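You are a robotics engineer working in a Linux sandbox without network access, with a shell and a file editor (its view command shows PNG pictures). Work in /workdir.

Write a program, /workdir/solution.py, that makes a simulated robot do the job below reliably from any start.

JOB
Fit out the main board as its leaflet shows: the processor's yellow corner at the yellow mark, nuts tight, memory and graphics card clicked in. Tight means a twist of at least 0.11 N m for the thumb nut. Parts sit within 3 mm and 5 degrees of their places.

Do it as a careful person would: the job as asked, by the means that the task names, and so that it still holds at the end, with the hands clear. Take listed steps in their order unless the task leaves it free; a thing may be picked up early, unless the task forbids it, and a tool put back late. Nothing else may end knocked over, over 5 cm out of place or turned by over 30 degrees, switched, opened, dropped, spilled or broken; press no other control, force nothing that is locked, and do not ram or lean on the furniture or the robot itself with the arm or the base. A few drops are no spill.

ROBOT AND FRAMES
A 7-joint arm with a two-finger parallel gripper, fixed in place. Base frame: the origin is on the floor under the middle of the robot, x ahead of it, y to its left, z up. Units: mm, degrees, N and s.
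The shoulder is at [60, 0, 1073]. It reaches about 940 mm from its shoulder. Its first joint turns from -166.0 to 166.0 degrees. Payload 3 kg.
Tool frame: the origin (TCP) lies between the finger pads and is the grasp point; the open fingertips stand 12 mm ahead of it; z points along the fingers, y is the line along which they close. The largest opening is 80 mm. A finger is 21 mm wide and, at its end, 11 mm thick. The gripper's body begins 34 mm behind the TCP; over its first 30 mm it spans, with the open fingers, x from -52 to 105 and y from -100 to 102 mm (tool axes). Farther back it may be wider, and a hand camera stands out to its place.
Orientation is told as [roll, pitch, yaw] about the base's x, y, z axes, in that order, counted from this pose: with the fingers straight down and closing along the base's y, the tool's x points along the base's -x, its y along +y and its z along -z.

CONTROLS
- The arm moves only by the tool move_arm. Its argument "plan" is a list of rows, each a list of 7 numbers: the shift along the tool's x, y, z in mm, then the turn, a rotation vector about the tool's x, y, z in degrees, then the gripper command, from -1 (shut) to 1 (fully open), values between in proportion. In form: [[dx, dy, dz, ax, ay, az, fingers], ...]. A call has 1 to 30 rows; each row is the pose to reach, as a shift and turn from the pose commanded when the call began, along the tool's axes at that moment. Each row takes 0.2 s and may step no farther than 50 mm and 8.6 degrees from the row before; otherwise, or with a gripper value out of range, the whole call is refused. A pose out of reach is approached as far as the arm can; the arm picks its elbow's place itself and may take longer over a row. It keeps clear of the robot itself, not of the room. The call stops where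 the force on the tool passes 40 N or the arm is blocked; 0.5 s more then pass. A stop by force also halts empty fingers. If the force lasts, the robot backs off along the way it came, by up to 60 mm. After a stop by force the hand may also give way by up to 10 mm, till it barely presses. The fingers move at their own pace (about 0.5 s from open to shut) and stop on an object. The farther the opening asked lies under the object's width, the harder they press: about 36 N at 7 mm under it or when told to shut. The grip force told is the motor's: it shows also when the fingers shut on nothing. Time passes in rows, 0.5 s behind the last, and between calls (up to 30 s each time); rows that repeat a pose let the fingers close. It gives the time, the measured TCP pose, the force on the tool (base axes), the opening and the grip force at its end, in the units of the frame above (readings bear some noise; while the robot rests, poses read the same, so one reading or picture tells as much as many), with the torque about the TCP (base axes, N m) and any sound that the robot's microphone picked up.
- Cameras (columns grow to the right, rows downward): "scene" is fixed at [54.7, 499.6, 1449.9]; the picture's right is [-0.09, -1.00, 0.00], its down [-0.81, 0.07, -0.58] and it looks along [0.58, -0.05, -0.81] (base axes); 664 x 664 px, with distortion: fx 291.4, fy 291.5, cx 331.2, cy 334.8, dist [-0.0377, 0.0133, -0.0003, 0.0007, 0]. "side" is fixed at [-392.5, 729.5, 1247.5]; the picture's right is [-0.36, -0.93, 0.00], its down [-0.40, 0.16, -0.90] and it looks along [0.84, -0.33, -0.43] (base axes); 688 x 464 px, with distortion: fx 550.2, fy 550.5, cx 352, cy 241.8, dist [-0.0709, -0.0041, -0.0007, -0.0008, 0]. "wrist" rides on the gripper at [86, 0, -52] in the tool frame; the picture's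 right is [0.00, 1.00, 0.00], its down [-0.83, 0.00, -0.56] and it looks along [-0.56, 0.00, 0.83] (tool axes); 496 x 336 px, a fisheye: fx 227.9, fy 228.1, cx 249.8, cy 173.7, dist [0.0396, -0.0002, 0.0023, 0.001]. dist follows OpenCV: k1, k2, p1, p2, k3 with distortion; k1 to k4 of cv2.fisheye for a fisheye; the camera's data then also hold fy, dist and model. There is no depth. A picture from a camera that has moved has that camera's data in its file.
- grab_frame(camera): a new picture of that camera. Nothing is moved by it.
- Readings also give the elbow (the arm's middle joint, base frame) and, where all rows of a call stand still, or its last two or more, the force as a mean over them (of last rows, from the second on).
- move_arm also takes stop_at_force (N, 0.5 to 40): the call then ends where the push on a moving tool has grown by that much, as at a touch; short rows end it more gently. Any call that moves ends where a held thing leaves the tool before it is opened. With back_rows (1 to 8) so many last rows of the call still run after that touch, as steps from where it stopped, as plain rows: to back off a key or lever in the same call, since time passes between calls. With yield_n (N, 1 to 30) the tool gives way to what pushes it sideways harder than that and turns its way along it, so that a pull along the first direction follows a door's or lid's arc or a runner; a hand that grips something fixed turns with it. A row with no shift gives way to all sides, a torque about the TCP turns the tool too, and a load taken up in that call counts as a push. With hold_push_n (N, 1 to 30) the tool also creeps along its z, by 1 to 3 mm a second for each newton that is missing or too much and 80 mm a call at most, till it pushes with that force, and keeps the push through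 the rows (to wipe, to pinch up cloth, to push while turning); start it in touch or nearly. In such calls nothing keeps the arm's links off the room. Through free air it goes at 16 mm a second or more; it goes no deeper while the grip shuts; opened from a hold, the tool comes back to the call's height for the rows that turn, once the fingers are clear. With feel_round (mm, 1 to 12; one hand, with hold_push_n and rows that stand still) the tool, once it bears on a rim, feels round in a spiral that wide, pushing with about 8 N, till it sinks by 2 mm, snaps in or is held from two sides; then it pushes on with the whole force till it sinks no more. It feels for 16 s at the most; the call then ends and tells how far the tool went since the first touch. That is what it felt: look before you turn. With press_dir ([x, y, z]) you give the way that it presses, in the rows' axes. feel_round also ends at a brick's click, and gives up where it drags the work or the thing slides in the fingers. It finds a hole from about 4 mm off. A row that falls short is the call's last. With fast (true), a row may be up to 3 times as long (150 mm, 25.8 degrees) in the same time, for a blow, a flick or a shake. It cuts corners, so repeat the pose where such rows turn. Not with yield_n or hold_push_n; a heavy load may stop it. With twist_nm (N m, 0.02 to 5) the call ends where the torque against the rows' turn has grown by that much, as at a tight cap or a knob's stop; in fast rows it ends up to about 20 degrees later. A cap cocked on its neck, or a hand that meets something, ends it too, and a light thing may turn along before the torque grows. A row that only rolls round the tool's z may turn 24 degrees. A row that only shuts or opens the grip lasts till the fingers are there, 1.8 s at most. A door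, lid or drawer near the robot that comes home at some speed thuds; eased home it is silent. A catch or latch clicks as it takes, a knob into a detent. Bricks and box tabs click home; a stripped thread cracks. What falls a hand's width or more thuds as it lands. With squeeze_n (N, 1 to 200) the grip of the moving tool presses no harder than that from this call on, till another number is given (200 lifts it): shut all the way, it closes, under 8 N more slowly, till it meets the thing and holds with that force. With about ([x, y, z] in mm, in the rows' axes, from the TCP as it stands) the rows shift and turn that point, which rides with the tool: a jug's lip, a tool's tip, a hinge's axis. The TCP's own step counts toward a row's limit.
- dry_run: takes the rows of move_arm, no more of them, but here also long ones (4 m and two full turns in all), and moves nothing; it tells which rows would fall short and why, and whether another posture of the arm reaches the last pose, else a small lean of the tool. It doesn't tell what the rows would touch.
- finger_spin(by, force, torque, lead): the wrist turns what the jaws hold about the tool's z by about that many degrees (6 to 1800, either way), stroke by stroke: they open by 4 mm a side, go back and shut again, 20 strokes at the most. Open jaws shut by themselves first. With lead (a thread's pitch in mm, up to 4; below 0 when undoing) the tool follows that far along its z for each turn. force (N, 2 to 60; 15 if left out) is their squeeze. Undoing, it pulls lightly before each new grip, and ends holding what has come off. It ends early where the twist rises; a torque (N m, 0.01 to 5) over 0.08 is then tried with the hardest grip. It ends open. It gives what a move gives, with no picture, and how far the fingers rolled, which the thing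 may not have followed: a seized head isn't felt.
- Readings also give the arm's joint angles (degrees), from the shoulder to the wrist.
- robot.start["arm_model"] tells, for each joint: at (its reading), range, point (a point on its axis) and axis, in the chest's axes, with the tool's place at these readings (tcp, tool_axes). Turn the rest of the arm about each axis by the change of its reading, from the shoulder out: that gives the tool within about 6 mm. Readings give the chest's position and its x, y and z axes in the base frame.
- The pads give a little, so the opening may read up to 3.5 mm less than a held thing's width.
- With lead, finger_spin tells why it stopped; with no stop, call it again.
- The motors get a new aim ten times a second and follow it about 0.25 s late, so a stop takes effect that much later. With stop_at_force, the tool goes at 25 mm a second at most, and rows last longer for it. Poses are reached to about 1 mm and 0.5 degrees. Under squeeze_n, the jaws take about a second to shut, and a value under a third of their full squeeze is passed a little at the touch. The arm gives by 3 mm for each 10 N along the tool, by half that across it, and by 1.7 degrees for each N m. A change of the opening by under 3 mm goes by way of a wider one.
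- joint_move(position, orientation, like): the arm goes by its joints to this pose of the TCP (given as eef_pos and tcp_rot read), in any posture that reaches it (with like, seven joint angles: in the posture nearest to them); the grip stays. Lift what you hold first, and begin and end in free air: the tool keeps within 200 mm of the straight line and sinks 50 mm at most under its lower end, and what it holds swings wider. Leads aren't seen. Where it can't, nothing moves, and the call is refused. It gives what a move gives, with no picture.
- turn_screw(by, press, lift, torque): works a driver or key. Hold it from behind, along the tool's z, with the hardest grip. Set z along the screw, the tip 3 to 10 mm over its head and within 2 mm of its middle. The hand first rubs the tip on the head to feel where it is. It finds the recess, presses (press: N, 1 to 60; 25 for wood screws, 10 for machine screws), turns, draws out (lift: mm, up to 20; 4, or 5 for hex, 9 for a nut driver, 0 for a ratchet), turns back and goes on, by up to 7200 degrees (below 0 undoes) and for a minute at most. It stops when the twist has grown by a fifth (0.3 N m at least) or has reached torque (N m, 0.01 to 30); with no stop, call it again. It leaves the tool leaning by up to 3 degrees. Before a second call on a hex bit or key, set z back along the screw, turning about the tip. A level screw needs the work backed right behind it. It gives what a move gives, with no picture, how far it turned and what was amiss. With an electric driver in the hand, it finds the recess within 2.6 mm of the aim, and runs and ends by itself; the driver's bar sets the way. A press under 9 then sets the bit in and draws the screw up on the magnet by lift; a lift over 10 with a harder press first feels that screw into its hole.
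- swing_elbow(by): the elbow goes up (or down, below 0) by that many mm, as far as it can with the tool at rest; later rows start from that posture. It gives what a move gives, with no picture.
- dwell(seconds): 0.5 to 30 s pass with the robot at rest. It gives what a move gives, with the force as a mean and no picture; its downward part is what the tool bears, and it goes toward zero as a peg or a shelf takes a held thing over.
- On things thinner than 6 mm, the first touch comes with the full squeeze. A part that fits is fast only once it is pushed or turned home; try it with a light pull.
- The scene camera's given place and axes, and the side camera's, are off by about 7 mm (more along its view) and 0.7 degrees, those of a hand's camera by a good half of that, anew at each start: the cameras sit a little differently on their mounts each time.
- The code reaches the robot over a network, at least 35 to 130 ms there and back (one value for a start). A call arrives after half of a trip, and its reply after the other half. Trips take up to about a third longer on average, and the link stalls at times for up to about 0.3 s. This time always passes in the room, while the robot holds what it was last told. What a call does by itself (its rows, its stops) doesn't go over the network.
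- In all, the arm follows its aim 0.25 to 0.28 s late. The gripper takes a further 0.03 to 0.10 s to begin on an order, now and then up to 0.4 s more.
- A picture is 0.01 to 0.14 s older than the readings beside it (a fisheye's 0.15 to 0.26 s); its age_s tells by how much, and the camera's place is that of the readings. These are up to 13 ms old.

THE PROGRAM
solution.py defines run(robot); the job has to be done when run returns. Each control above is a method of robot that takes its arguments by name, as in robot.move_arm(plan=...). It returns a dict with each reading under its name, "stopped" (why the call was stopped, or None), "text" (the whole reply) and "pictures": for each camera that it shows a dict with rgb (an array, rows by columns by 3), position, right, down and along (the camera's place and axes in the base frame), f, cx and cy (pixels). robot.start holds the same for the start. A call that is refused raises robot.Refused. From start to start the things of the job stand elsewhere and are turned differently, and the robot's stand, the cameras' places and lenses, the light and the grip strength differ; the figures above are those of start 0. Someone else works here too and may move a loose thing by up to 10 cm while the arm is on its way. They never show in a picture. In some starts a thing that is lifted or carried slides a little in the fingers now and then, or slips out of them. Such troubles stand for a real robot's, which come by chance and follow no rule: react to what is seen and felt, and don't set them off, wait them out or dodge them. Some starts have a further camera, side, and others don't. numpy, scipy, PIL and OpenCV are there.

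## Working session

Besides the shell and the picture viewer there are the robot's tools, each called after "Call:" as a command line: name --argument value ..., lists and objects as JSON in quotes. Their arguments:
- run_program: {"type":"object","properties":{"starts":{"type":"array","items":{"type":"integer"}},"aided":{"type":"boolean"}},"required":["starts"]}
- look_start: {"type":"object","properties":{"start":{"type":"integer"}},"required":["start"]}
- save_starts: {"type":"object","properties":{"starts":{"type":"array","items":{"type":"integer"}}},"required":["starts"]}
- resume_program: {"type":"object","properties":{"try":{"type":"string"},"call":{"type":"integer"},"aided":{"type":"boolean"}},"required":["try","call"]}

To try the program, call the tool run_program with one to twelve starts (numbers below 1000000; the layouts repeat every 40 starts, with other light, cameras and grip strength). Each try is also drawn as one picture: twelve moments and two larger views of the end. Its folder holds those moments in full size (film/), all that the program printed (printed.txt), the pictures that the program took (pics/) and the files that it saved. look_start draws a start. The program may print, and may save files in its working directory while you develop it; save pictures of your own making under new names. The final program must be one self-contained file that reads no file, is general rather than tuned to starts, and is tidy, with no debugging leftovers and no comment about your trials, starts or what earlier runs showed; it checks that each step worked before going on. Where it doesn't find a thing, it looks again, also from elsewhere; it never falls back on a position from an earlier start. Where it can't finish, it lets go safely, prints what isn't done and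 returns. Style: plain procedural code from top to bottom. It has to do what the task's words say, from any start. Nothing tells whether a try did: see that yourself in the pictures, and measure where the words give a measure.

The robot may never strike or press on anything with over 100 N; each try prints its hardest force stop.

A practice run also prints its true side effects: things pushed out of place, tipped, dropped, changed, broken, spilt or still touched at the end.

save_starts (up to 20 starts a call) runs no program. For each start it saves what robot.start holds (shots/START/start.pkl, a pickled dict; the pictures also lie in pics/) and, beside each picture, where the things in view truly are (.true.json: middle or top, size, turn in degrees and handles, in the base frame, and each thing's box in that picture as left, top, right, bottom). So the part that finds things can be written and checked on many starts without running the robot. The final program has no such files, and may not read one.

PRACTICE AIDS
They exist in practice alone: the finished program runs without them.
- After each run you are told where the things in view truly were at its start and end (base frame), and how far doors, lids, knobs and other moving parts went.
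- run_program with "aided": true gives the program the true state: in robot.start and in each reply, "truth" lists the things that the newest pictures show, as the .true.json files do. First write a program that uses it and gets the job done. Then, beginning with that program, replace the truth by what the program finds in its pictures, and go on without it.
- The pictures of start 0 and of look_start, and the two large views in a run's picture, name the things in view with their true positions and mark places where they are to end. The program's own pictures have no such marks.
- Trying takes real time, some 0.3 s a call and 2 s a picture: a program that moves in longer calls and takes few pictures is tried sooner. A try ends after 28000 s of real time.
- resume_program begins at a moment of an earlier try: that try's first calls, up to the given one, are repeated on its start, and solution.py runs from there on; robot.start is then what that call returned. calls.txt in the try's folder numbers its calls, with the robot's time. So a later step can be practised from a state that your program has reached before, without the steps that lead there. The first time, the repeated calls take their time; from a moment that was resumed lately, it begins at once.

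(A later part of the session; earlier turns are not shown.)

```bash
cd /workdir && cat src/50_find.py
```

```text
# ---------------------------------------------------------------- finding the things

SURE = 0.63  # a part counts as clearly seen if this share of its outline shows


def rough_places(name, mix, least, size, z):
    """Where a large coloured thing may lie: where it was last seen, by the fixed camera, by sweeping the hand's."""
    if name in state:
        yield state[name][:3, 3]
    middle = np.array([SHOULDER[0] + 300, 0, z])
    scene = make_view(state["robot"].grab_frame(camera="scene")["pictures"]["scene"])
    near = [place for place in patches(scene, middle, 950, mix, least, size)
            if 250 < np.linalg.norm((place - SHOULDER)[:2]) < 950]
    yield from near[:2]
    for yaw in (45, 0, 90, -45):
        spot = carry(shift(*SHOULDER[:2]) @ spin(z=yaw), (620, 0, z))
        yield from patches(look(spot, 400, yaw, 75), spot, 350, mix, least, size, 1)


def board_in_sight(eye):
    """The board's outline, less what the fitted parts and the held one hide."""
    things = fitted_things()
    if state["held"]:
        things.append((state["tool"] @ state["held"]["pose"], PARTS[state["held"]["kind"]]["boxes"]))
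    rows = BOARD
    for pose, boxes in things:
        to_part = inverse(pose) @ state["board"]
        rows = rows[~hidden_by(carry(to_part, eye), carry(to_part, rows[:, :3]), boxes)]
    return rows


def spot_board(view, near):
    """The board's pose in one picture, and the share of its outline that shows there."""
    found = None, 0.0
    for place in patches(view, near, 230, GREEN, 0.15, 170, 1):
        for span, step in ((24, 4), (65, 5)):
            if found[1] < 0.5:
                guesses = search(BOARD, place, span, step, yawed(range(0, 360, 3)), view, 2.5)
                found = best_fit(board_in_sight, guesses, [view], (8, 8, 8, 0, 0, 5))
    return found


def find_board():
    """Finds the main board from above."""
    for place in rough_places("board", GREEN, 0.15, 170, BOARD_Z):
        for yaw in (0, 40):
            view = look(place, 290, bearing(place) + yaw, 80)
            pose, share = spot_board(view, place)
            if share > 0.4:
                return pose, view
    raise Trouble("the main board was not found")


def calibrate():
    """Finds the board and, by seeing it from all sides, the camera's true place on the hand."""
    told = state["mount"]
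    for _ in range(3):
        board, view = find_board()
        views = [view] + [look(board[:3, 3], distance, bearing(board[:3, 3]) + yaw, dip)
                          for yaw, distance, dip in ((-70, 200, 58), (0, 220, 40), (75, 200, 62), (150, 200, 72))]
        board, _ = fit(BOARD, board, views, (8, 8, 8, 0, 0, 2), (14, 11, 8, 6, 4, 3, 2, 2), (5, 5, 5, 1, 1, 1))
        debug("calibrated", P(board), state["mount"][:3, 3])
        if min(fit(BOARD, board, [view], (0.2, 0.2, 0.2, 0, 0, 0), (2,))[1] for view in views) > 0.45:
            state["board"] = board
            return
        state["mount"] = told
    raise Trouble("the camera could not be calibrated on the main board")


def see_board(view):
    """Brings the board's pose up to date from a picture. Tells whether it lay about where it was before."""
    board, share = fit(board_in_sight, state["board"], [view], (3, 3, 0.1, 0, 0, 1), (8, 5, 3, 2, 2))
    debug("board", D(inverse(state["board"]) @ board), round(share, 2))
    if share > 0.4:
        state["board"] = board
    return share > 0.4


def check_board():
    """Looks at the board from above, and searches for it if it has been moved."""
    place = state["board"][:3, 3]
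    if not see_board(look(place, 240, bearing(place), 70)):
        state["board"] = at_height(find_board()[0], place[2])
        place = state["board"][:3, 3]
        if not see_board(look(place, 220, bearing(place) + 60, 65)):
            raise Trouble("the main board was not found")


def find_holder():
    """Finds the parts holder from above; returns the picture."""
    for place in rough_places("holder", PINK, 0.2, 240, HOLDER_Z):
        for turn in (0, -50):
            view = look(place, 330, bearing(place) + turn, 75)
            for middle in patches(view, place, 250, PINK, 0.2, 240, 1):
                guesses = search(HOLDER, middle, 70, 5, yawed(bearing(middle) + np.arange(-150, -61, 2)), view, 4)
                guesses += [state["holder"]] if "holder" in state else []
                holder, share = best_fit(HOLDER, guesses, [view], (8, 8, 0.1, 0, 0, 4))
                debug("holder", P(holder), round(share, 2))
                if share > 0.35:
                    state["holder"] = holder
                    return view
    raise Trouble("the parts holder was not found")


def plainest(kind, views, place):
    """The views in the form that best shows a loose part at this place, with the fitted parts as screens."""
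    if kind == "thumb nut":  # against the dark board, only the plain light tells exactly where its edges are
        views = [dict(by_hue(view), plain=view) if on_board(place) else by_hue(view) for view in views]
    return [dict(view, screens=fitted_things()) for view in views]


def resting_guesses(kind, rests, view, patch):
    """Likely poses of a part that rests in one of these ways with its coloured spot on the line of sight to a patch."""
    spot, _, _, size = PARTS[kind]["spot"]
    eye = camera_of(view)[:3, 3]
    levels = [BOARD_Z, *(HOLDER_Z + high[2] for _, high in HOLDER_BOXES[1:3]), HOLDER_Z, TABLE_Z]
    guesses = []
    for turn, height, yaw_step in rests:
        rise = height + carry(turn, spot)[2]
        places = [eye + (patch - eye) * (z + rise - eye[2]) / (patch[2] - eye[2]) for z in levels]
        place = min(places, key=lambda place: abs(ground_under(place) + rise - place[2]))
        turns = yawed(range(0, 360, yaw_step), turn @ shift(*-np.array(spot)))
        guesses += search(PARTS[kind]["outline"], place, 0.4 * size, max(size / 10, 2), turns, view, 1.5,
                          1 if len(rests) > 1 else 2)
    return guesses


def loose_fit(kind, guess, views, slack):
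    """A loose part fitted to the views. Its share counts less if it has fallen, and where it would sink into things."""
    fallen = slack == FALLEN_SLACK
    pose, share = fit(PARTS[kind]["outline"], guess, views, slack, (9, 7, 5, 3, 2, 2) if fallen else (7, 5, 3, 2, 2))
    if any(other == kind and gap(state["board"] @ place, pose)[0] < 15 for other, place in state["fitted"]):
        share = 0.0
    if fallen:
        sunk = -clearance(carry(pose, box_points(PARTS[kind]["boxes"], 8)), obstacles()[:3] + fitted_things())
        share -= 0.05 + 0.015 * max(sunk - 2, 0)
    return {"kind": kind, "pose": pose, "share": share, "slack": slack}


def clearest(parts):
    return max(parts, key=lambda part: part["share"])


def sighting(kind, views, patch):
    """The part whose coloured spot shows at a patch of the last view: at rest as usual, or else fallen."""
    model, views = PARTS[kind], plainest(kind, views, patch)
    found = [loose_fit(kind, guess, views, model["slack"])
             for guess in resting_guesses(kind, model["rests"], views[-1], patch)]
    if clearest(found)["share"] < 0.72:
        for guess in resting_guesses(kind, model["falls"], views[-1], patch):
            found.append(loose_fit(kind, guess, views[-1:], FALLEN_SLACK))
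        if len(views) > 1:  # one view tells their distance poorly
            fallen = sorted((part for part in found if part["slack"] == FALLEN_SLACK), key=lambda part: -part["share"])
            found = [part for part in found if part["slack"] != FALLEN_SLACK]
            for part in fallen[:4]:
                sight = unit(part["pose"][:3, 3] - camera_of(views[-1])[:3, 3])
                found += [loose_fit(kind, shift(*(k * sight)) @ part["pose"], views, FALLEN_SLACK) for k in (-9, 0, 9)]
    return clearest(found)


def hints(kind, view, middle, span):
    """Places where a part's coloured spot may show: on the holder's places for it, then on patches of its colour."""
    spot, mix, least, size = PARTS[kind]["spot"]
    for home in PARTS[kind]["homes"]:
        place = carry(state["holder"] @ shift(*home), [spot])
        if np.linalg.norm(place - middle) < span and in_sight(view, place).all():
            yield place[0]
    found = patches(plainest(kind, [view], middle)[0], middle, span, mix, least, size, 16)
    yield from [patch for patch in found if not explained(kind, view, patch)][:wanted(kind) + 4]


def explained(kind, view, patch):
    """Tells whether a patch shows a fitted part, a thing of like colour, or a place that has been found empty."""
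    eye, spot = camera_of(view)[:3, 3], PARTS[kind]["spot"][0]
    places = [carry(state["board"] @ place, spot) for other, place in state["fitted"] if other == kind]
    places += [carry(state["board"], place) for place in LOOKALIKES.get(kind, ())]
    places += [place for other, place in state["empty"] if other == kind]
    if kind == "processor":
        places += [part["pose"][:3, 3] for part in state["loose"] if part["kind"] == "thumb nut" and part["share"] > 0.72]
    return any(np.linalg.norm(np.cross(place - eye, unit(patch - eye))) < 9 for place in places)


def remember(kind, view, patch):
    """Notes the loose part that shows at a patch, unless it is known better."""
    seen = sighting(kind, [view], patch)
    same = [part for part in state["loose"] if part["kind"] == kind and gap(part["pose"], seen["pose"])[0] < 14]
    if seen["share"] > 0.47 and not same:
        state["loose"].append(seen)
    elif same and seen["share"] > same[0]["share"]:
        same[0].update(seen)


def expect(kind, pose):
    """Notes a loose part where it has been left."""
    state["loose"].append({"kind": kind, "pose": pose, "share": 1.0, "slack": FALLEN_SLACK})


def forget(part):
    state["loose"] = [other for other in state["loose"] if other is not part]


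def wanted(kind):
    """How many parts of a kind are still to be fitted."""
    return sum(other == kind for other, _ in STEPS) - sum(other == kind for other, _ in state["fitted"])


def missing(kind):
    """Tells whether fewer parts of a kind have been seen clearly than are still to be fitted."""
    return sum(part["kind"] == kind and part["share"] > SURE for part in state["loose"]) < wanted(kind)


def survey(needed=PARTS, first=()):
    """Looks over the given places, the holder and its surroundings, till the needed kinds of parts are found."""
    state["loose"] = []
    view = find_holder()
    middle = carry(state["holder"], (0, 0, 20))
    spots = [(-90, -80, 40), (40, -60, -50), (-120, 40, -40), (150, 100, 30), (200, -120, 0), (-250, -100, 0),
             (0, 200, 0), (400, 0, 0)]
    spots = [(place, 0) for place in first] + [(carry(state["holder"], (x, y, 20)), turn) for x, y, turn in spots]
    spots += [(state["board"][:3, 3], turn) for turn in (-60, 60, 150)]
    for index, (place, turn) in enumerate([*spots, (None, 0)]):
        for kind in filter(missing, reversed(PARTS)):
            for patch in hints(kind, view, middle, 270):
                remember(kind, view, patch)
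                if not missing(kind):
                    break
        if place is None or (index > 0 and not any(map(missing, needed))):
            break
        middle = place
        view = look(middle, 230, bearing(middle) + turn, 66)
    ranked = sorted(state["loose"], key=lambda part: -part["share"])
    debug("survey", *["\n   %s %s %.2f" % (p["kind"], P(p["pose"]), p["share"]) for p in ranked])
    state["loose"] = [part for kind in PARTS for part in [p for p in ranked if p["kind"] == kind][:wanted(kind)]]
    state["surveyed"] = True


def loose_parts(kind):
    """The loose parts of a kind; they are searched for if none is known."""
    for _ in range(2):
        parts = [part for part in state["loose"] if part["kind"] == kind]
        if parts:
            return parts
        survey([kind])
    raise Trouble(f"no {kind} was found")
```

```bash
cd /workdir && cat src/60_handle.py
```

```text
# ---------------------------------------------------------------- picking up

def grip(x, y, z, yaw, pitch=0.0):
    """The tool in a part's frame: its fingertips' middle at a place, its fingers pointing down the part's z."""
    return shift(x, y, z) @ spin(z=yaw) @ spin(y=pitch) @ DOWNWARD @ shift(z=-12)


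def lean_of(tool):
    return tilt_of(tool @ DOWNWARD)


def strain(pose):
    """A cost for tool poses at or beyond the arm's limits."""
    return 10 * max(overreach(pose), 0) + 3 * max(abs(wrist_roll(pose) + 45) - 150, 0) + 3 * max(-28 - wrist_bend(pose), 0)


def awkwardness(tool):
    """A cost for coming down to a tool pose, whatever stands in the way."""
    return strain(tool) + strain(withdrawn(tool, 45)) + abs(wrist_roll(tool) + 20) / 30 + lean_of(tool) / 2


def crowding(tool, opening, things):
    """A cost for coming down to a tool pose close by things, or where the hand has met something before."""
    room = room_along([withdrawn(tool, distance) for distance in (0, 12, 30)], hand_points(opening), things)
    met = [30 + 30 * (opening > wide - 2) for other, wide in state["met"]
           if gap(other, tool)[0] < 10 and abs(other[:3, 1] @ tool[:3, 1]) > 0.9 and other[2, 3] > tool[2, 3] - 2]
    return 4 * max(7 - room, 0) + 100 * max(0.5 - room, 0) + sum(met)


def cheapest(options, extra):
    """The least total cost of options (cost, choice) with a further cost that is slow to tell, and its choice."""
    best = np.inf, None
    for cost, choice in sorted(options, key=lambda option: option[0]):
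        if cost < best[0]:
            best = min(best, (cost + extra(choice), choice), key=lambda option: option[0])
    return best


def nut_grips():
    """By the head, from above at best; a nut held otherwise is set down and taken anew, once or twice."""
    forms = [(0, 0, 0, 12), (12, 0, 0, 7), (30, 0, 0, 1),  # cost, pitch, the head beside the pads' middle, its depth
             *[(cost, k * pitch, 0, depth) for pitch in (7, 11, 15, 20, 27) for k in (-1, 1)
               for cost, depth in ((45, 8), (60, 1))],
             (45, -42, 5, 2), (90, -135, 5, 0), (90, 160, 0, 1),
             *[(110 + abs(side) + 8 - 2 * depth, 90, side, depth) for side in (0, -7, 7) for depth in (2, 4)],
             *[(120, k * pitch, 0, 2) for pitch in (60, 75, 105, 120) for k in (-1, 1)]]
    heads = [(cost, shift(z=7) @ spin(y=pitch) @ DOWNWARD @ shift(side, 0, depth - 12), 15)
             for cost, pitch, side, depth in forms]
    ends = [(125 + abs(side), spin(x=90) @ grip(side, 0, -3, yaw), 26) for side in (0, -6, 6) for yaw in (0, 180)]
    return [(cost, spin(z=yaw) @ holding, width) for cost, holding, width in heads + ends for yaw in range(0, 360, 15)]


def slanted_grips(thickness, top, slant, depth):
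    """For a leaning plate that is thin along x: one pad so deep past its top, the other's tip on its face; and the width."""
    width = (thickness + depth * np.sin(np.radians(slant))) / np.cos(np.radians(slant))
    return [(shift(side * thickness / 2, 0, top) @ spin(y=-side * slant) @ grip(-side * width / 2, 0, -depth, yaw), width)
            for side in (-1, 1) for yaw in (90, 270)]


def stick_grips():
    """From above; at a slant if it leans; by its edges if it lies flat."""
    grips = [(cost + z, grip(0, 0, z, yaw), 7) for cost, yaw in ((0, 90), (20, 270)) for z in (0.5, 6)]
    for slant in range(10, 66, 3):
        depth = min(31 * np.cos(np.radians(slant)) - 7 * np.sin(np.radians(slant)), 18)
        grips += [(50 + slant / 3 + 6 * max(slant - 58, 0), *way) for way in slanted_grips(7, 20.5, slant, depth)]
    return grips + [(150 + abs(x) / 2 - 2 * depth, stick_face(side) @ grip(x, 0, -depth, yaw, pitch), 41)
                    for side in (-1, 1) for x in (0, -20, 20) for yaw in (0, 180)
                    for depth, pitch in ((2.6, 0), (9, 0), (0.5, -12), (0.5, 12))]


def card_grips():
    """From above; at a slant if it leans far."""
    grips = [(0, grip(-8, 0, 24, 0), 37), (20, grip(8, 0, 24, 180), 37)]
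    return grips + [(80 + slant - 2 * depth + abs(x) / 10, shift(x) @ spin(z=90) @ holding, width)
                    for x in range(-60, 61, 6) for slant in (8, 16, 24, 32) for depth in (10, 15)
                    for holding, width in slanted_grips(37, 50, slant, depth)]


# The ways to hold each part: a cost, the tool in the part's frame, and the width between the fingers.
GRIPS = {
    "processor": [(cost, grip(0, 0, z, yaw), 40) for cost, z in ((0, -3.5), (25, -2), (45, -1)) for yaw in (0, 90, 180, 270)],
    "water block": [(cost + abs(pitch) / 3, grip(0, 0, z + abs(pitch) / 4, yaw, pitch), 50)
                    for cost, z in ((0, -7), (10, -3)) for pitch in (0, -8, 8, -16, 16) for yaw in (0, 90, 180, 270)],
    "thumb nut": nut_grips(),
    "memory stick": stick_grips(),
    "graphics card": card_grips(),
}


def ready(kind, holding):
    """Tells whether a part can be fitted in this grip."""
    return kind == "water block" or lean_of(holding) < 5


def seats(kind, place, holding):
    """The part's possible frames on the board, each with a cost for this grip."""
    yaws = {"water block": (0, 180), "thumb nut": range(0, 360, 15)}.get(kind, (0,))
    return [(awkwardness(state["board"] @ place @ spin(z=yaw) @ holding), place @ spin(z=yaw)) for yaw in yaws]


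def bystanders(place):
    """Beside the holder, things that the job does not use may stand close to a part."""
    x, y, _ = carry(inverse(state["holder"]), place)
    beside = abs(x) > 122.5 and ground_under(place) == TABLE_Z
    return [(state["holder"], [block_of(x + np.sign(x) * 122, y, 100, 200, -9, 49)])] if beside else []


def plan_grasp(part, place):
    """The best grip for a loose part: its cost, and the tool in the part's frame with the width and the opening."""
    kind, pose, things = part["kind"], part["pose"], obstacles(but=part)
    unknown = bystanders(pose[:3, 3])

    def extra(choice):
        holding, _, opening = choice
        cost = crowding(pose @ holding, opening, things)
        cost += np.clip(-8 * room_along([pose @ holding], hand_points(opening), unknown), 0, 50)
        if kind != "thumb nut" and ready(kind, holding):
            cost += min(seat_cost for seat_cost, _ in seats(kind, place, holding))
        return cost

    options = []
    for cost, holding, width in GRIPS[kind]:
        tool = pose @ holding
        if lean_of(tool) < 53 and abs(tool[2, 1]) < {"thumb nut": 0.14, "graphics card": 0.75}.get(kind, 0.5):
            cost += awkwardness(tool)
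            options += [(cost, (holding, width, width + 12)), (cost + 20, (holding, width, width + 6))]
    return cheapest(options, extra)


def has_fallen(part):
    return part["slack"] == FALLEN_SLACK or on_board(part["pose"][:3, 3])


def see_again(part, views):
    """Brings a loose part's pose up to date from close pictures. Tells by how much it changed."""
    kind, before = part["kind"], part["pose"]
    spot, mix, least, size = PARTS[kind]["spot"]
    shown = plainest(kind, views, before[:3, 3])
    found = [loose_fit(kind, before, shown, part["slack"])]
    found[0]["share"] += 0.02
    if found[0]["share"] < 0.67 or kind == "thumb nut" or has_fallen(part):
        near = patches(shown[-1], carry(before, spot), 30, mix, least, size, 1)
        found += [sighting(kind, views, patch) for patch in near or [carry(before, spot)]]
    seen = clearest(found)
    debug("see", kind, P(seen["pose"]), [round(f["share"], 2) for f in found], "fallen" * (seen["slack"] == FALLEN_SLACK))
    if seen["share"] < (0.47 if has_fallen(seen) or kind == "memory stick" else 0.52):
        forget(part)
        if seen["share"] < 0.4:
            state["empty"].append((kind, carry(before, spot)))
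        raise Trouble(f"the {kind} is no longer where it was seen")
    part.update(seen)
    return gap(before, part["pose"])


def see_held(view):
    """Brings the held part's pose in the hand up to date from a picture; it may have slid since it was gripped."""
    held, tool = state["held"], view["tool"]
    outline = PARTS[held["kind"]]["outline"]
    pose, share = fit(outline, tool @ held["gripped"], [view], (0.4, 0.7, 0.4, 0.5, 0.3, 0.7), (4, 3, 2, 2), axes=tool)
    if share < 0.85 * held["share"]:
        slid = [raised(tool @ held["gripped"], z) for z in np.arange(-15, 6, 2.5)]
        other = best_fit(outline, slid, [view], (0.6, 0.7, 2, 0.7, 2, 0.7), reaches=(5, 4, 3, 2, 2), axes=tool)
        debug("slid?", round(share, 2), round(other[1], 2))
        if other[1] > share + 0.12:
            pose, share = other
            held["gripped"] = inverse(tool) @ pose
    debug("held", D(inverse(tool) @ pose @ inverse(held["pose"])), round(share, 2))
    if share < 0.4 or not holds():
        raise Trouble(f"the {held['kind']} is not seen in the hand")
    held.update(pose=inverse(tool) @ pose, share=max(share, 0.75))


def hold(part, width):
    """Notes that the fingers have shut on a part."""
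    gripped = inverse(state["tool"]) @ part["pose"]
    state["held"] = {"kind": part["kind"], "pose": gripped, "gripped": gripped, "width": width, "share": 0.85,
                     "from": part["pose"], "troubles": 0}
    brief("shut")
    if not holds():
        raise Trouble(f"the fingers missed the {part['kind']}")


def holds():
    """Tells whether the fingers stand as wide as the held part is."""
    return abs(state["width"] + 1 - state["held"]["width"]) < 3


def reach_round(tool, name):
    """Lowers the open fingers gently round a thing."""
    settle(withdrawn(tool, 40), 1.2)
    if not move(withdrawn(tool, 1), step=4, stop_at_force=6) and state["tool"][2, 3] > tool[2, 3] + 1.5:
        state["met"].append((tool, state["opening"]))
        raise Trouble(f"the hand met something on its way to the {name}")
    settle(tool, 0.6)


def scoop(kind, holding):
    """Squeezes a leaning part lightly while the hand rises, till it stands straight between the pads."""
    thickness, tips, squeeze = {"memory stick": (7, 12, 4), "graphics card": (37, 34, 18)}[kind]
    set_fingers(0, squeeze)
    for _ in range(20):
        brief("scoop")
        if state["width"] < thickness + 1.5:
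            break
        move(raised(state["aim"], 3), step=1, rest=2)
    set_fingers(0)
    x, y, _ = holding[:3, 0] * (holding[:3, 0] @ holding[:3, 3])
    hold({"kind": kind, "pose": state["tool"] @ inverse(grip(x, y, tips, yaw_of(holding)))}, thickness)
    state["held"]["loosely"] = True


def look_closely(part):
    """Looks at a loose part from nearby, at a fallen one from two sides. Returns the views."""
    middle = part["pose"][:3, 3]
    along = {"memory stick": 1, "graphics card": 0}.get(part["kind"])
    yaw = bearing(middle) if along is None else np.degrees(np.arctan2(*part["pose"][1::-1, along]))
    turn = -55 if wrap(yaw - bearing(middle)) > 0 else 55
    views = [look(middle, 150, yaw + turn, 50)]
    if not has_fallen(part):
        see_again(part, views)
    if has_fallen(part):
        views.append(look(middle, 150, yaw - turn, 50))
        see_again(part, views)
    return views


def reach_for(part, views, plan):
    """Puts the open fingers round a loose part, by a plan that is made anew if the part is seen to lie otherwise."""
    for _ in range(3):
        cost, choice = plan()
        if cost > 400:
            raise Trouble(f"the {part['kind']} cannot be reached where it lies")
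        holding, width, opening = choice
        debug("grasp", part["kind"], round(cost), D(holding), "w %.0f %.0f" % (width, opening), "tool", P(part["pose"] @ holding @ DOWNWARD))
        set_fingers(opening)
        travel(withdrawn(part["pose"] @ holding, 45))
        views.append(snap())
        if np.less(see_again(part, views), (4, 8)).all():
            break
    reach_round(part["pose"] @ holding, part["kind"])
    forget(part)
    return holding, width


def pick_up(kind, place):
    """Takes a loose part of this kind and lifts it clear; a graphics card that lies too flat is only tipped up."""
    part = min(loose_parts(kind), key=lambda part: plan_grasp(part, place)[0] + 300 * (part["share"] < SURE))
    views = look_closely(part)
    if kind == "graphics card" and plan_grasp(part, place)[0] > 400:
        return raise_card(part, views)
    holding, width = reach_for(part, views, lambda: plan_grasp(part, place))
    if kind in ("memory stick", "graphics card") and 5 < lean_of(holding) < 70:
        scoop(kind, holding)
    else:
        set_fingers(0)
        hold(part, width)
    go(raised(state["aim"], 25), step=6, rest=2)


# ---------------------------------------------------------------- setting down and taking anew

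def let_go(opening=None):
    """Opens the fingers a little and draws them up."""
    state["held"] = None
    set_fingers(opening or state["width"] + 8)
    go(raised(state["aim"], 45), step=15, rest=2)


def touch_down(tool, margin):
    """Lowers the held part till it touches, which is expected within a margin of this tool pose."""
    travel(raised(tool, margin + 20))
    if move(raised(tool, margin), step=4, stop_at_force=5):
        settle(raised(tool, margin), 1.0)
        move(raised(tool, -margin), step=1.2, stop_at_force=3)
    brief("touch down " + D(inverse(tool) @ state["tool"]))
    if not holds():
        raise Trouble(f"the {state['held']['kind']} has left the hand")


def set_down(pose, rest):
    """Leaves the held part at a pose, from which it is expected to come to a rest."""
    kind = state["held"]["kind"]
    touch_down(pose @ inverse(state["held"]["pose"]), 8)
    let_go()
    expect(kind, rest)


def cheapest_stand(poses, extra=lambda pose: 0):
    """Of poses on the holder for the held part, the one that suits the hand and keeps clear of the loose parts."""
    held, things = state["held"], obstacles()
    points = box_points(PARTS[held["kind"]]["boxes"], 8)

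    def further(pose):
        room = clearance(carry(pose, points), loose_things(state["loose"]))
        return crowding(pose @ inverse(held["pose"]), held["width"] + 8, things) + 10 * max(18 - room, 0) + extra(pose)

    return cheapest([(awkwardness(pose @ inverse(held["pose"])), pose) for pose in poses], further)[1]


def nut_rise(pose):
    """How high a nut's middle lies over its lowest point."""
    return max(radius * np.hypot(*pose[:2, 2]) - z * pose[2, 2] for z, radius in ((-13, 5), (1, 7.9), (13, 7.9)))


def settled_nut(pose):
    """The pose in which a nut comes to rest when it is let go."""
    heading = np.degrees(np.arctan2(pose[1, 2], pose[0, 2]))
    rest = frame(pose[:3, 3], (0, 0, heading)) @ spin(y=0 if tilt_of(pose) < 20 else 90 if tilt_of(pose) < 140 else 180)
    return raised(rest, nut_rise(rest) - nut_rise(pose))


def turn_nut(place):
    """Sets a nut that is held aslant down on the holder: upright if the hand can lean that far, else on its side."""
    held = state["held"]["pose"]
    askew = np.degrees(np.arctan2(-held[0, 2], -held[2, 2])) if abs(held[1, 2]) < 0.7 else 90
    upright = abs(askew) < 50
    lean = -np.clip(askew, -39, 39) if upright else np.sign(askew) * np.clip(abs(askew), 90, 110) - askew
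    spots = ([(*PEDESTAL, 9), (45, 0, 6)] if upright else []) + [(x, y, 0) for x in (15, 90) for y in (-75, -50)]
    turns = yawed(range(0, 360, 20), spin(y=lean) @ DOWNWARD @ frame(turn=turn_of(held)))
    poses = [raised(shift(*carry(state["holder"], spot)) @ turn, nut_rise(turn)) for spot in spots for turn in turns]
    pose = cheapest_stand(poses, lambda pose: 0 if upright else
                          plan_grasp({"kind": "thumb nut", "pose": settled_nut(pose)}, place)[0])
    debug("turn nut", round(askew), round(lean), P(pose), "tool", P(pose @ inverse(held) @ DOWNWARD))
    set_down(pose, settled_nut(pose))


def lean_stick():
    """Lays a flat memory stick half over a pair of the holder's clips, so that it tips into the gap beside them."""
    side = -np.sign(state["held"]["pose"][2, 0])
    flat = spin(z=90 + 90 * side) @ spin(y=-90 * side)  # the same face up, and its top toward x
    poses = [state["holder"] @ shift(-72.5, -6) @ spin(z=yaw) @ shift(8.5, 0, 18.5) @ flat for yaw in (0, 180)]
    aside = [state["holder"] @ shift(95, -30, 3.5) @ spin(z=yaw) @ flat for yaw in (0, 180)]
    pose = cheapest_stand(poses + aside, lambda pose: 100 * (pose[2, 3] < HOLDER_Z + 10))
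    debug("lean stick", D(inverse(state["holder"]) @ pose))
    tipped_over = raised(pose, -6) @ spin(y=30 * side)
    set_down(pose, tipped_over if pose[2, 3] > HOLDER_Z + 10 else pose)


def put_aside():
    """Sets the held part down, a nut on a free spot of the holder and another part where it was taken."""
    held, pose = state["held"], state["held"]["from"]
    if held["kind"] == "thumb nut":
        turns = yawed(range(0, 360, 30), DOWNWARD @ frame(turn=turn_of(held["pose"])))
        pose = cheapest_stand([raised(shift(*carry(state["holder"], (x, y, 0))) @ turn, nut_rise(turn))
                               for x in (15, 90) for y in (-75, -50) for turn in turns])
    set_down(pose, pose)


def grip_anew():
    """Stands the held memory stick on the holder, where it keeps upright between the loosened pads, and grips it anew."""
    yaw = 90 if state["held"]["pose"][0, 1] < 0 else 270
    pose = cheapest_stand([state["holder"] @ shift(x, -40, 20.5) @ spin(z=turn) for x in (0, 95) for turn in (0, 180)])
    tool = pose @ grip(0, 0, 0.5, yaw)
    touch_down(tool, 16)
    state["held"] = None
    set_fingers(9.5)
    settle(tool, 0.6)
    set_fingers(0)
    pose, share = fit(memory_outline, pose, [snap()], (5, 0.5, 0.4, 0.5, 0.3, 0.7), (10, 7, 5, 3, 2, 2), axes=state["tool"])
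    debug("anew", D(inverse(tool) @ pose), round(share, 2))
    hold({"kind": "memory stick", "pose": pose}, 7)
    go(raised(state["aim"], 25), step=6, rest=2)
```

```bash
cd /workdir && cat src/65_drag.py src/67_card.py src/70_fit.py
```

```text
# ---------------------------------------------------------------- bringing things within reach

# Sturdy places to pinch, with their widths and the fingers' opening: the board's port block and power socket,
# and the holder's empty processor stand.
BOARD_HANDLES = [*[(grip(95.5, y, 9.5, yaw), 17, 26) for y in (-70, -29, 12) for yaw in (90, 270)],
                 *[(grip(-94.5, y, 4, yaw), 11, 16.5) for y in (-55, -30) for yaw in (90, 270)]]
HOLDER_HANDLES = [(grip(*PEDESTAL, 2.5, yaw), 30, 39) for yaw in (90, 270)]


def drag(name, handles, way, lift=0.0):
    """Pinches the board or the holder and slides it over the table, with all that lies on it."""
    things, options = obstacles(), []
    for holding, width, opening in handles:
        tool = state[name] @ holding
        options.append((awkwardness(tool) + strain(shift(*way) @ tool), (tool, width, opening)))
    cost, (tool, width, opening) = cheapest(options, lambda handle: crowding(handle[0], handle[2], things))
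    debug("drag", name, way, width, round(cost))
    if cost > 150:
        raise Trouble(f"the {name} cannot be reached")
    set_fingers(opening)
    travel(raised(tool, 45))
    reach_round(tool, name)
    set_fingers(0)
    start, aim = state["tool"][:3, 3], state["aim"]
    slide = [raised(aim, lift), *path(raised(aim, lift), raised(shift(*way) @ aim, lift), 5), *[shift(*way) @ aim] * 3]
    arrived = abs(state["width"] + 1 - width) < 3 and follow(slide, stop_at_force=25)
    brief("dragged")
    moved = shift(*((state["tool"][:3, 3] - start) * (1, 1, 0)))
    if name == "holder":
        for part in state["loose"]:
            part["pose"] = moved @ part["pose"] if on_holder(part["pose"][:3, 3]) else part["pose"]
        state["holder drawn"] = moved @ state["holder drawn"]
    state[name] = moved @ state[name]
    let_go(opening)
    if not arrived:
        state["met"].append((tool, opening))
        raise Trouble(f"the {name} did not slide")


def way_in(tools, points, others):
    """The slide toward the table's front that brings the tool poses within reach, and its points past other things."""
    options = []
    for turn in (0, -15, 15, -30, 30):
        direction = carry(spin(z=yaw_of(state["holder"]) + turn), (0, -1, 0))
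        for length in range(20, 150, 5):
            if max(overreach(shift(*(length * direction)) @ tool) for tool in tools) < -10:
                room = min(clearance(points + step * direction, others) for step in range(5, length + 1, 5))
                options.append((abs(turn) + length + 100 * max(3 - room, 0), length * direction))
                break
    if not options:
        raise Trouble("a place is too far away")
    return min(options, key=lambda option: option[0])[1]


def fetch_board():
    """Draws the board nearer if a place on it that is still to be filled lies out of reach."""
    tools = [raised(state["board"] @ place @ GRIPS[kind][0][1], height)
             for kind, place in STEPS[len(state["fitted"]):] for height in (0, 45)]
    if max(map(overreach, tools)) > 0:
        points = carry(state["board"], box_points(BOARD_BOXES[:1], 10))
        way = way_in(tools, points, [(state["holder"], HOLDER_BOXES[:1])] + loose_things(state["loose"]))
        check_board()
        drag("board", BOARD_HANDLES, way)
        check_board()


def fetch_holder(kind):
    """Draws the holder nearer if a part of this kind stands on it out of reach."""
    parts = [part for part in loose_parts(kind) if on_holder(part["pose"][:3, 3])]
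    poses = [part["pose"] if tilt_of(part["pose"]) < 10 else shift(*part["pose"][:3, 3]) @ shift(z=-10) for part in parts]
    if kind == "graphics card" and parts:
        poses.append(state["holder"] @ shift(*CARD_HOME))
    tools = [raised(pose @ GRIPS[kind][0][1], height) for pose in poses for height in (0, 45)]
    if tools and max(map(overreach, tools)) > 0:
        points = carry(state["holder"], box_points(HOLDER_BOXES[:1], 10))
        beside = [part for part in state["loose"] if not on_holder(part["pose"][:3, 3])]
        way = way_in(tools, points, [(state["board"], BOARD_BOXES[:1])] + loose_things(beside))
        find_holder()
        drag("holder", HOLDER_HANDLES, way)


def return_holder():
    """Slides the holder back by as much as it was drawn, with its front lifted over the table's edge."""
    way = -state["holder drawn"][:3, 3]
    if np.linalg.norm(way) > 15:
        find_holder()
        drag("holder", HOLDER_HANDLES, way, 6)




# ---------------------------------------------------------------- a fallen graphics card

def bracket_grip(slant):
    """The tool on the end of the card's bracket, close by the cover: from the top at slant 0, from the stripes at 90."""
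    corner = shift(84, -18.5, 51.5) @ spin(x=max(slant - 90, 0)) @ shift(y=12)
    return corner @ spin(x=min(slant, 90)) @ grip(0, 10.5, 0, 270)


def tipping(pose):
    """The poses of a card that lies on its fan as it is tipped over its cover's edge and then its contacts; and the tool's."""
    cover, contacts = shift(0, 18.5, -45.2), shift(0, -14, -56.4)
    cards = [pose @ cover @ spin(x=angle) @ inverse(cover) for angle in np.linspace(0, 71, 27)]
    cards += [cards[-1] @ contacts @ spin(x=angle) @ inverse(contacts) for angle in np.linspace(2.5, 41, 16)]
    return cards, [card @ bracket_grip(max(104 - 3.4 * index, 27)) for index, card in enumerate(cards)]


def pull_card(part, way):
    """Slides a card that lies flat over the table, under the shut fingertips."""
    touch = part["pose"] @ shift(0, -18.5, -12)
    tool = min((touch @ spin(x=slant) @ grip(0, 10.5, 0, 270) for slant in range(90, 136, 5)), key=awkwardness)
    debug("pull", P(tool @ DOWNWARD), overreach(tool), way)
    set_fingers(0)
    travel(raised(tool, 20))
    if move(raised(tool, -5), step=2, stop_at_force=4):
        raise Trouble("the graphics card is not felt where it was seen")
    follow(path(state["aim"], shift(*way) @ state["aim"], 4), hold_push_n=8, press_dir=downward())
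    state["aim"] = state["tool"]
    brief("pulled " + D(inverse(tool) @ state["tool"]))
    let_go(14)
    part["pose"] = shift(*way) @ part["pose"]


def lean_card(part, views):
    """Pinches the bracket of the flat card lightly, and tips the card over till it leans on the holder's rear clips."""
    reach_for(part, views, lambda: (0, (bracket_grip(104), 1.5, 14)))
    set_fingers(0, squeeze=5)
    cards, tools = tipping(part["pose"])
    brief("pinched " + D(inverse(state["holder"]) @ cards[-1] @ shift(0, -14, -56.4)))
    debug("over", [round(overreach(p)) for p in tools[::4]], [round(wrist_bend(p)) for p in tools[::4]])
    tipped_up = 0.5 < state["width"] < 3 and follow(tools[1:] + tools[-1:], stop_at_force=9)
    brief("tipped")
    let_go(14)
    expect("graphics card", cards[-1])
    if not tipped_up:
        raise Trouble("the graphics card did not tip up")


def raise_card(part, views):
    """Takes a card that lies flat behind the holder a step on: it is pulled square to the holder's edge, or leaned on it."""
    find_holder()
    foot = inverse(state["holder"]) @ part["pose"] @ shift(0, 18.5, -45.2) @ spin(x=90)
    space, front = foot[1, 3] - 160, -state["holder"][:3, 1]
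    short = 1.15 * max(map(overreach, tipping(part["pose"])[1]))
    debug("raise card", D(foot), short)
    if tilt_of(foot) > 8 or abs(yaw_of(foot)) > 45 or abs(foot[0, 3]) > 120 or space < -5:
        raise Trouble("the graphics card cannot be raised where it lies")
    if short > 0 or abs(yaw_of(foot)) > 3 or abs(foot[0, 3]) > 35:
        if short + 8 > space:
            drag("holder", HOLDER_HANDLES, front * (short + 12 - space))
        aside = (np.clip(foot[0, 3], -20, 20) - foot[0, 3]) * state["holder"][:3, 0]
        pull_card(part, aside + front * (max(short + 12, space) + 6))
    else:
        if abs(space - 41) > 1.5:
            drag("holder", HOLDER_HANDLES, front * (41 - space))
        lean_card(part, views)


def stow_card():
    """Stands the held card between its clips on the holder."""
    held, pose = state["held"], state["holder"] @ shift(*CARD_HOME)
    travel(raised(pose, 52) @ inverse(held["pose"]))
    swings = [state["tool"] @ spin(y=angle) @ held["pose"] for angle in (0, -5, 5, -10, 10)]
    seen, share = best_fit(card_outline, swings, [snap()], (4, 0.5, 4, 0.5, 4, 0.5), reaches=(9, 7, 5, 3, 2), axes=state["tool"])
    debug("stow", D(inverse(state["tool"] @ held["pose"]) @ seen), round(share, 2))
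    if share > 0.5:
        held["pose"] = inverse(state["tool"]) @ seen
    tool = pose @ inverse(held["pose"])
    touch_down(tool, 32)
    if state["tool"][2, 3] > tool[2, 3] + 10:
        push_down(8, 3, feel_round=3)
        brief("feel " + D(inverse(tool) @ state["tool"]))
    if state["tool"][2, 3] > tool[2, 3] + 10:
        raise Trouble("the graphics card does not go between its clips")
    let_go()
    expect("graphics card", pose)
# ---------------------------------------------------------------- fitting

# For each part: the height over its seat from which it is aimed, how exactly, and the height under which it is in.
ENTRY = {"processor": (5.5, 0.35, 1.4), "water block": (15, 0.7, 4), "thumb nut": (13.5, 0.5, 6.2),
         "memory stick": (14, 0.6, 7), "graphics card": (14, 0.5, 2.5)}
PITCH = 0.8  # of the studs' thread
TIGHT = 0.11  # N m


def over(seat, height):
    """The tool's pose with the held part so high over its seat."""
    return raised(state["board"] @ seat, height) @ inverse(state["held"]["pose"])


def offset_from(seat):
    """The held part's frame, told from its seat."""
    return inverse(state["board"] @ seat) @ state["tool"] @ state["held"]["pose"]


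def aim_at(seat, height, within):
    """Holds the part exactly over its seat, by pictures that show both."""
    for _ in range(4):
        settle(over(seat, height), within)
        view = snap()
        see_held(view)
        if not see_board(view):
            raise Trouble("the main board is no longer where it was seen")
        debug("aim", D(offset_from(seat)))
        if np.linalg.norm(offset_from(seat)[:2, 3]) < within and offset_from(seat)[2, 3] > height - 2:
            return


def set_in(place):
    """Carries the held part to its place and lowers it in. Returns the seat that it took."""
    kind = state["held"]["kind"]
    aim_height, within, inside = ENTRY[kind]
    for _ in range(3):
        seat = cheapest(seats(kind, place, inverse(state["held"]["pose"])),
                        lambda seat: crowding(over(seat, 4), state["width"] + 9, obstacles()))[1]
        travel(over(seat, aim_height + 18))
        view = snap()
        see_held(view)
        if see_board(view):
            break
        check_board()
    for attempt in range(4):
        aim_at(seat, aim_height, within)
        move(over(seat, -3), step=1.2, stop_at_force=4)
        brief("down " + D(offset_from(seat)))
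        if offset_from(seat)[2, 3] > inside:
            push_down(9 if kind in ("memory stick", "graphics card") else 4, 7)
            brief("lean " + D(offset_from(seat)))
        if offset_from(seat)[2, 3] > inside and attempt and not state["clicked"]:
            push_down(7, 3, feel_round=1.5)
            brief("feel " + D(offset_from(seat)))
        if offset_from(seat)[2, 3] <= inside or state["clicked"]:
            return seat
        go(raised(state["aim"], aim_height - offset_from(seat)[2, 3]), step=3)
    raise Trouble(f"the {kind} does not go in")


def press_home(seat):
    """Pushes the held part down till its latch has clicked, and eases off."""
    for force in (15, 22, 28):
        push_down(force, 8)
        brief("press " + D(offset_from(seat)))
        if state["clicked"] and force > 15:
            break
    push_down(2, 3)
    if not state["clicked"]:
        raise Trouble(f"the {state['held']['kind']} did not click in")


def see_fitted(kind, seat, view, heights=(0,)):
    """A part's frame told from its seat, and the share of its outline that shows there."""
    see_board(view)
    place = state["board"] @ seat
    pose, share = best_fit(PARTS[kind]["outline"], [raised(place, z) for z in heights], [view], (1, 1, 2, 1, 1, 1))
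    debug("fitted?", kind, D(inverse(place) @ pose), round(share, 2))
    return inverse(place) @ pose, share


def spin_nut(seat, height, **options):
    """One run of finger_spin on a nut so high over its seat. Tells whether the twist rose to the torque asked."""
    set_fingers(24)
    tips = carry(state["board"] @ seat, (0, 0, 17.3 + max(height, 0)))
    settle(frame(tips, (0, 0, yaw_of(state["tool"]))) @ DOWNWARD, 0.6)
    reply = note(state["robot"].finger_spin(lead=PITCH, **options))
    state.update(aim=state["tool"], opening=state["width"])
    brief("spin %s " % options + D(inverse(state["board"] @ seat) @ state["tool"] @ DOWNWARD))
    return "twist" in (reply["stopped"] or "")


def nut_height(seat):
    """How high the nut under the hand stands over its seat."""
    offset, share = see_fitted("thumb nut", seat, snap(), (0, 2, 4, 6))
    if share < 0.45 or np.linalg.norm(offset[:2, 3]) > 3:
        raise Trouble("the thumb nut is not on its stud")
    return offset[2, 3]


def tighten(seat, height):
    """Spins the nut down its stud, draws it up with the hardest grip, and tests its twist."""
    state["held"] = None
    for _ in range(6):
        seated = spin_nut(seat, height, by=float(np.clip(360 * (height + 0.8) / PITCH, 300, 1200)), force=20, torque=0.08)
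        height = nut_height(seat)
        if seated and height < 1.2:
            break
    for reserve in (0.02, 0.015, 0.01, 0.005):
        spin_nut(seat, 0, by=400, force=60, torque=2 * TIGHT)
        if spin_nut(seat, 0, by=60, force=60, torque=TIGHT + reserve) and nut_height(seat) < 1.2:
            return
    raise Trouble("the thumb nut does not get tight")


def check_fitted(kind, seat):
    """Looks whether a part sits in its place, if need be from a second side."""
    view = snap()
    for turn in (50, -50, None):
        offset, share = see_fitted(kind, seat, view)
        distance, angle = gap(np.eye(4), offset)
        if share > 0.5 and distance < 2.2 and angle < 3.5:
            return
        if turn:
            middle = (state["board"] @ seat)[:3, 3]
            view = look(middle, 170, bearing(middle) + turn, 55)
    raise Trouble(f"the {kind} does not sit in its place")


def take(kind, place):
    """Gets a part into the hand; it is set down and taken anew till it is held as it has to be."""
    for _ in range(16):
        if not state["held"]:
            fetch_board()
            if kind in ("memory stick", "graphics card"):
                fetch_holder(kind)
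            pick_up(kind, place)
        elif "loosely" in state["held"]:
            grip_anew() if kind == "memory stick" else stow_card()
        elif not ready(kind, inverse(state["held"]["gripped"])):
            turn_nut(place) if kind == "thumb nut" else lean_stick()
        else:
            return
    raise Trouble(f"the {kind} could not be stood upright")


def uncover_memory():
    """Stands the graphics card back between its clips if it has fallen across the holder."""
    kind, place = STEPS[-1]
    if any(part["kind"] == kind and tilt_of(part["pose"]) > 10 and on_holder(part["pose"][:3, 3]) for part in state["loose"]):
        fetch_holder(kind)
        find_holder()
        state["loose"] = [part for part in state["loose"] if part["kind"] != "memory stick"]
        for home in PARTS["memory stick"]["homes"]:  # they may stand hidden under it
            expect("memory stick", state["holder"] @ shift(*home))
        pick_up(kind, place)
    if state["held"]:
        stow_card()
        survey(["memory stick"])


def resume(kind):
    """Looks at a part that has been let go at its seat. Tells whether it could be finished there."""
    seat, state["placed"] = state["placed"], None
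    middle = (state["board"] @ seat)[:3, 3]
    offset, share = see_fitted(kind, seat, look(middle, 150, bearing(middle) + 30, 50), (0, 3, 6, 9))
    if share > 0.5 and kind == "thumb nut":
        state["placed"] = seat
        set_fingers(24)
        travel(frame(middle + (0, 0, 60), (0, 0, bearing(middle) + 45)) @ DOWNWARD)
        tighten(seat, offset[2, 3])
        return True
    if share > 0.5:
        expect(kind, state["board"] @ seat @ offset)
    return False


def install(kind, place):
    """Takes a part and fits it."""
    if state["placed"] is None or not resume(kind):
        take(kind, place)
        state["clicked"] = False
        seat = set_in(place)
        if kind in ("memory stick", "graphics card"):
            press_home(seat)
        state["placed"] = seat
        if kind == "thumb nut":
            tighten(seat, offset_from(seat)[2, 3])
    let_go()
    check_fitted(kind, state["placed"])
    state["fitted"].append((kind, state["placed"]))
    state["placed"] = None


# ---------------------------------------------------------------- the job

def recover():
    """After a trouble: frees the hand, rises, and looks where the things are now."""
    where, lost = state["tool"][:3, 3], state["held"] is not None and not holds()
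    if lost:
        state.update(held=None, empty=[])
    if not state["held"]:
        set_fingers(max(state["opening"], state["width"] + 5))
    move(raised(state["aim"], max(CLEAR_Z + 20 - where[2], 0)), step=8)
    check_board()
    if state["held"]:
        state["held"]["troubles"] += 1
        if state["held"]["troubles"] > 1:
            put_aside()
    if not state["held"] and state["placed"] is None and len(state["fitted"]) < len(STEPS):
        set_fingers(80)
        survey([STEPS[len(state["fitted"])][0]], [np.r_[where[:2], BOARD_Z]] if lost else [])


def persist(action, *arguments):
    """Does a step, and tries again after a trouble."""
    for attempt in range(10):
        try:
            if attempt:
                recover()
            return action(*arguments)
        except Trouble as trouble:
            debug("TROUBLE", trouble)
            brief()
            last = trouble
    raise last


def run(robot):
    begin(robot)
    home = state["tool"]
    try:
        calibrate()
        survey()
        for kind, place in STEPS:
            debug("=====", kind)
            if kind == "memory stick":
                persist(uncover_memory)
            persist(install, kind, place)
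    except (Trouble, robot.Refused) as trouble:
        left = ", ".join(kind for kind, _ in STEPS[len(state["fitted"]):])
        print(f"Stopped: {trouble}. Not fitted: {left}.")
    try:
        if state["held"] and holds():
            put_aside()
        persist(return_holder)
        travel(home)
    except (Trouble, robot.Refused) as trouble:
        print(f"Not tidied up: {trouble}.")
```

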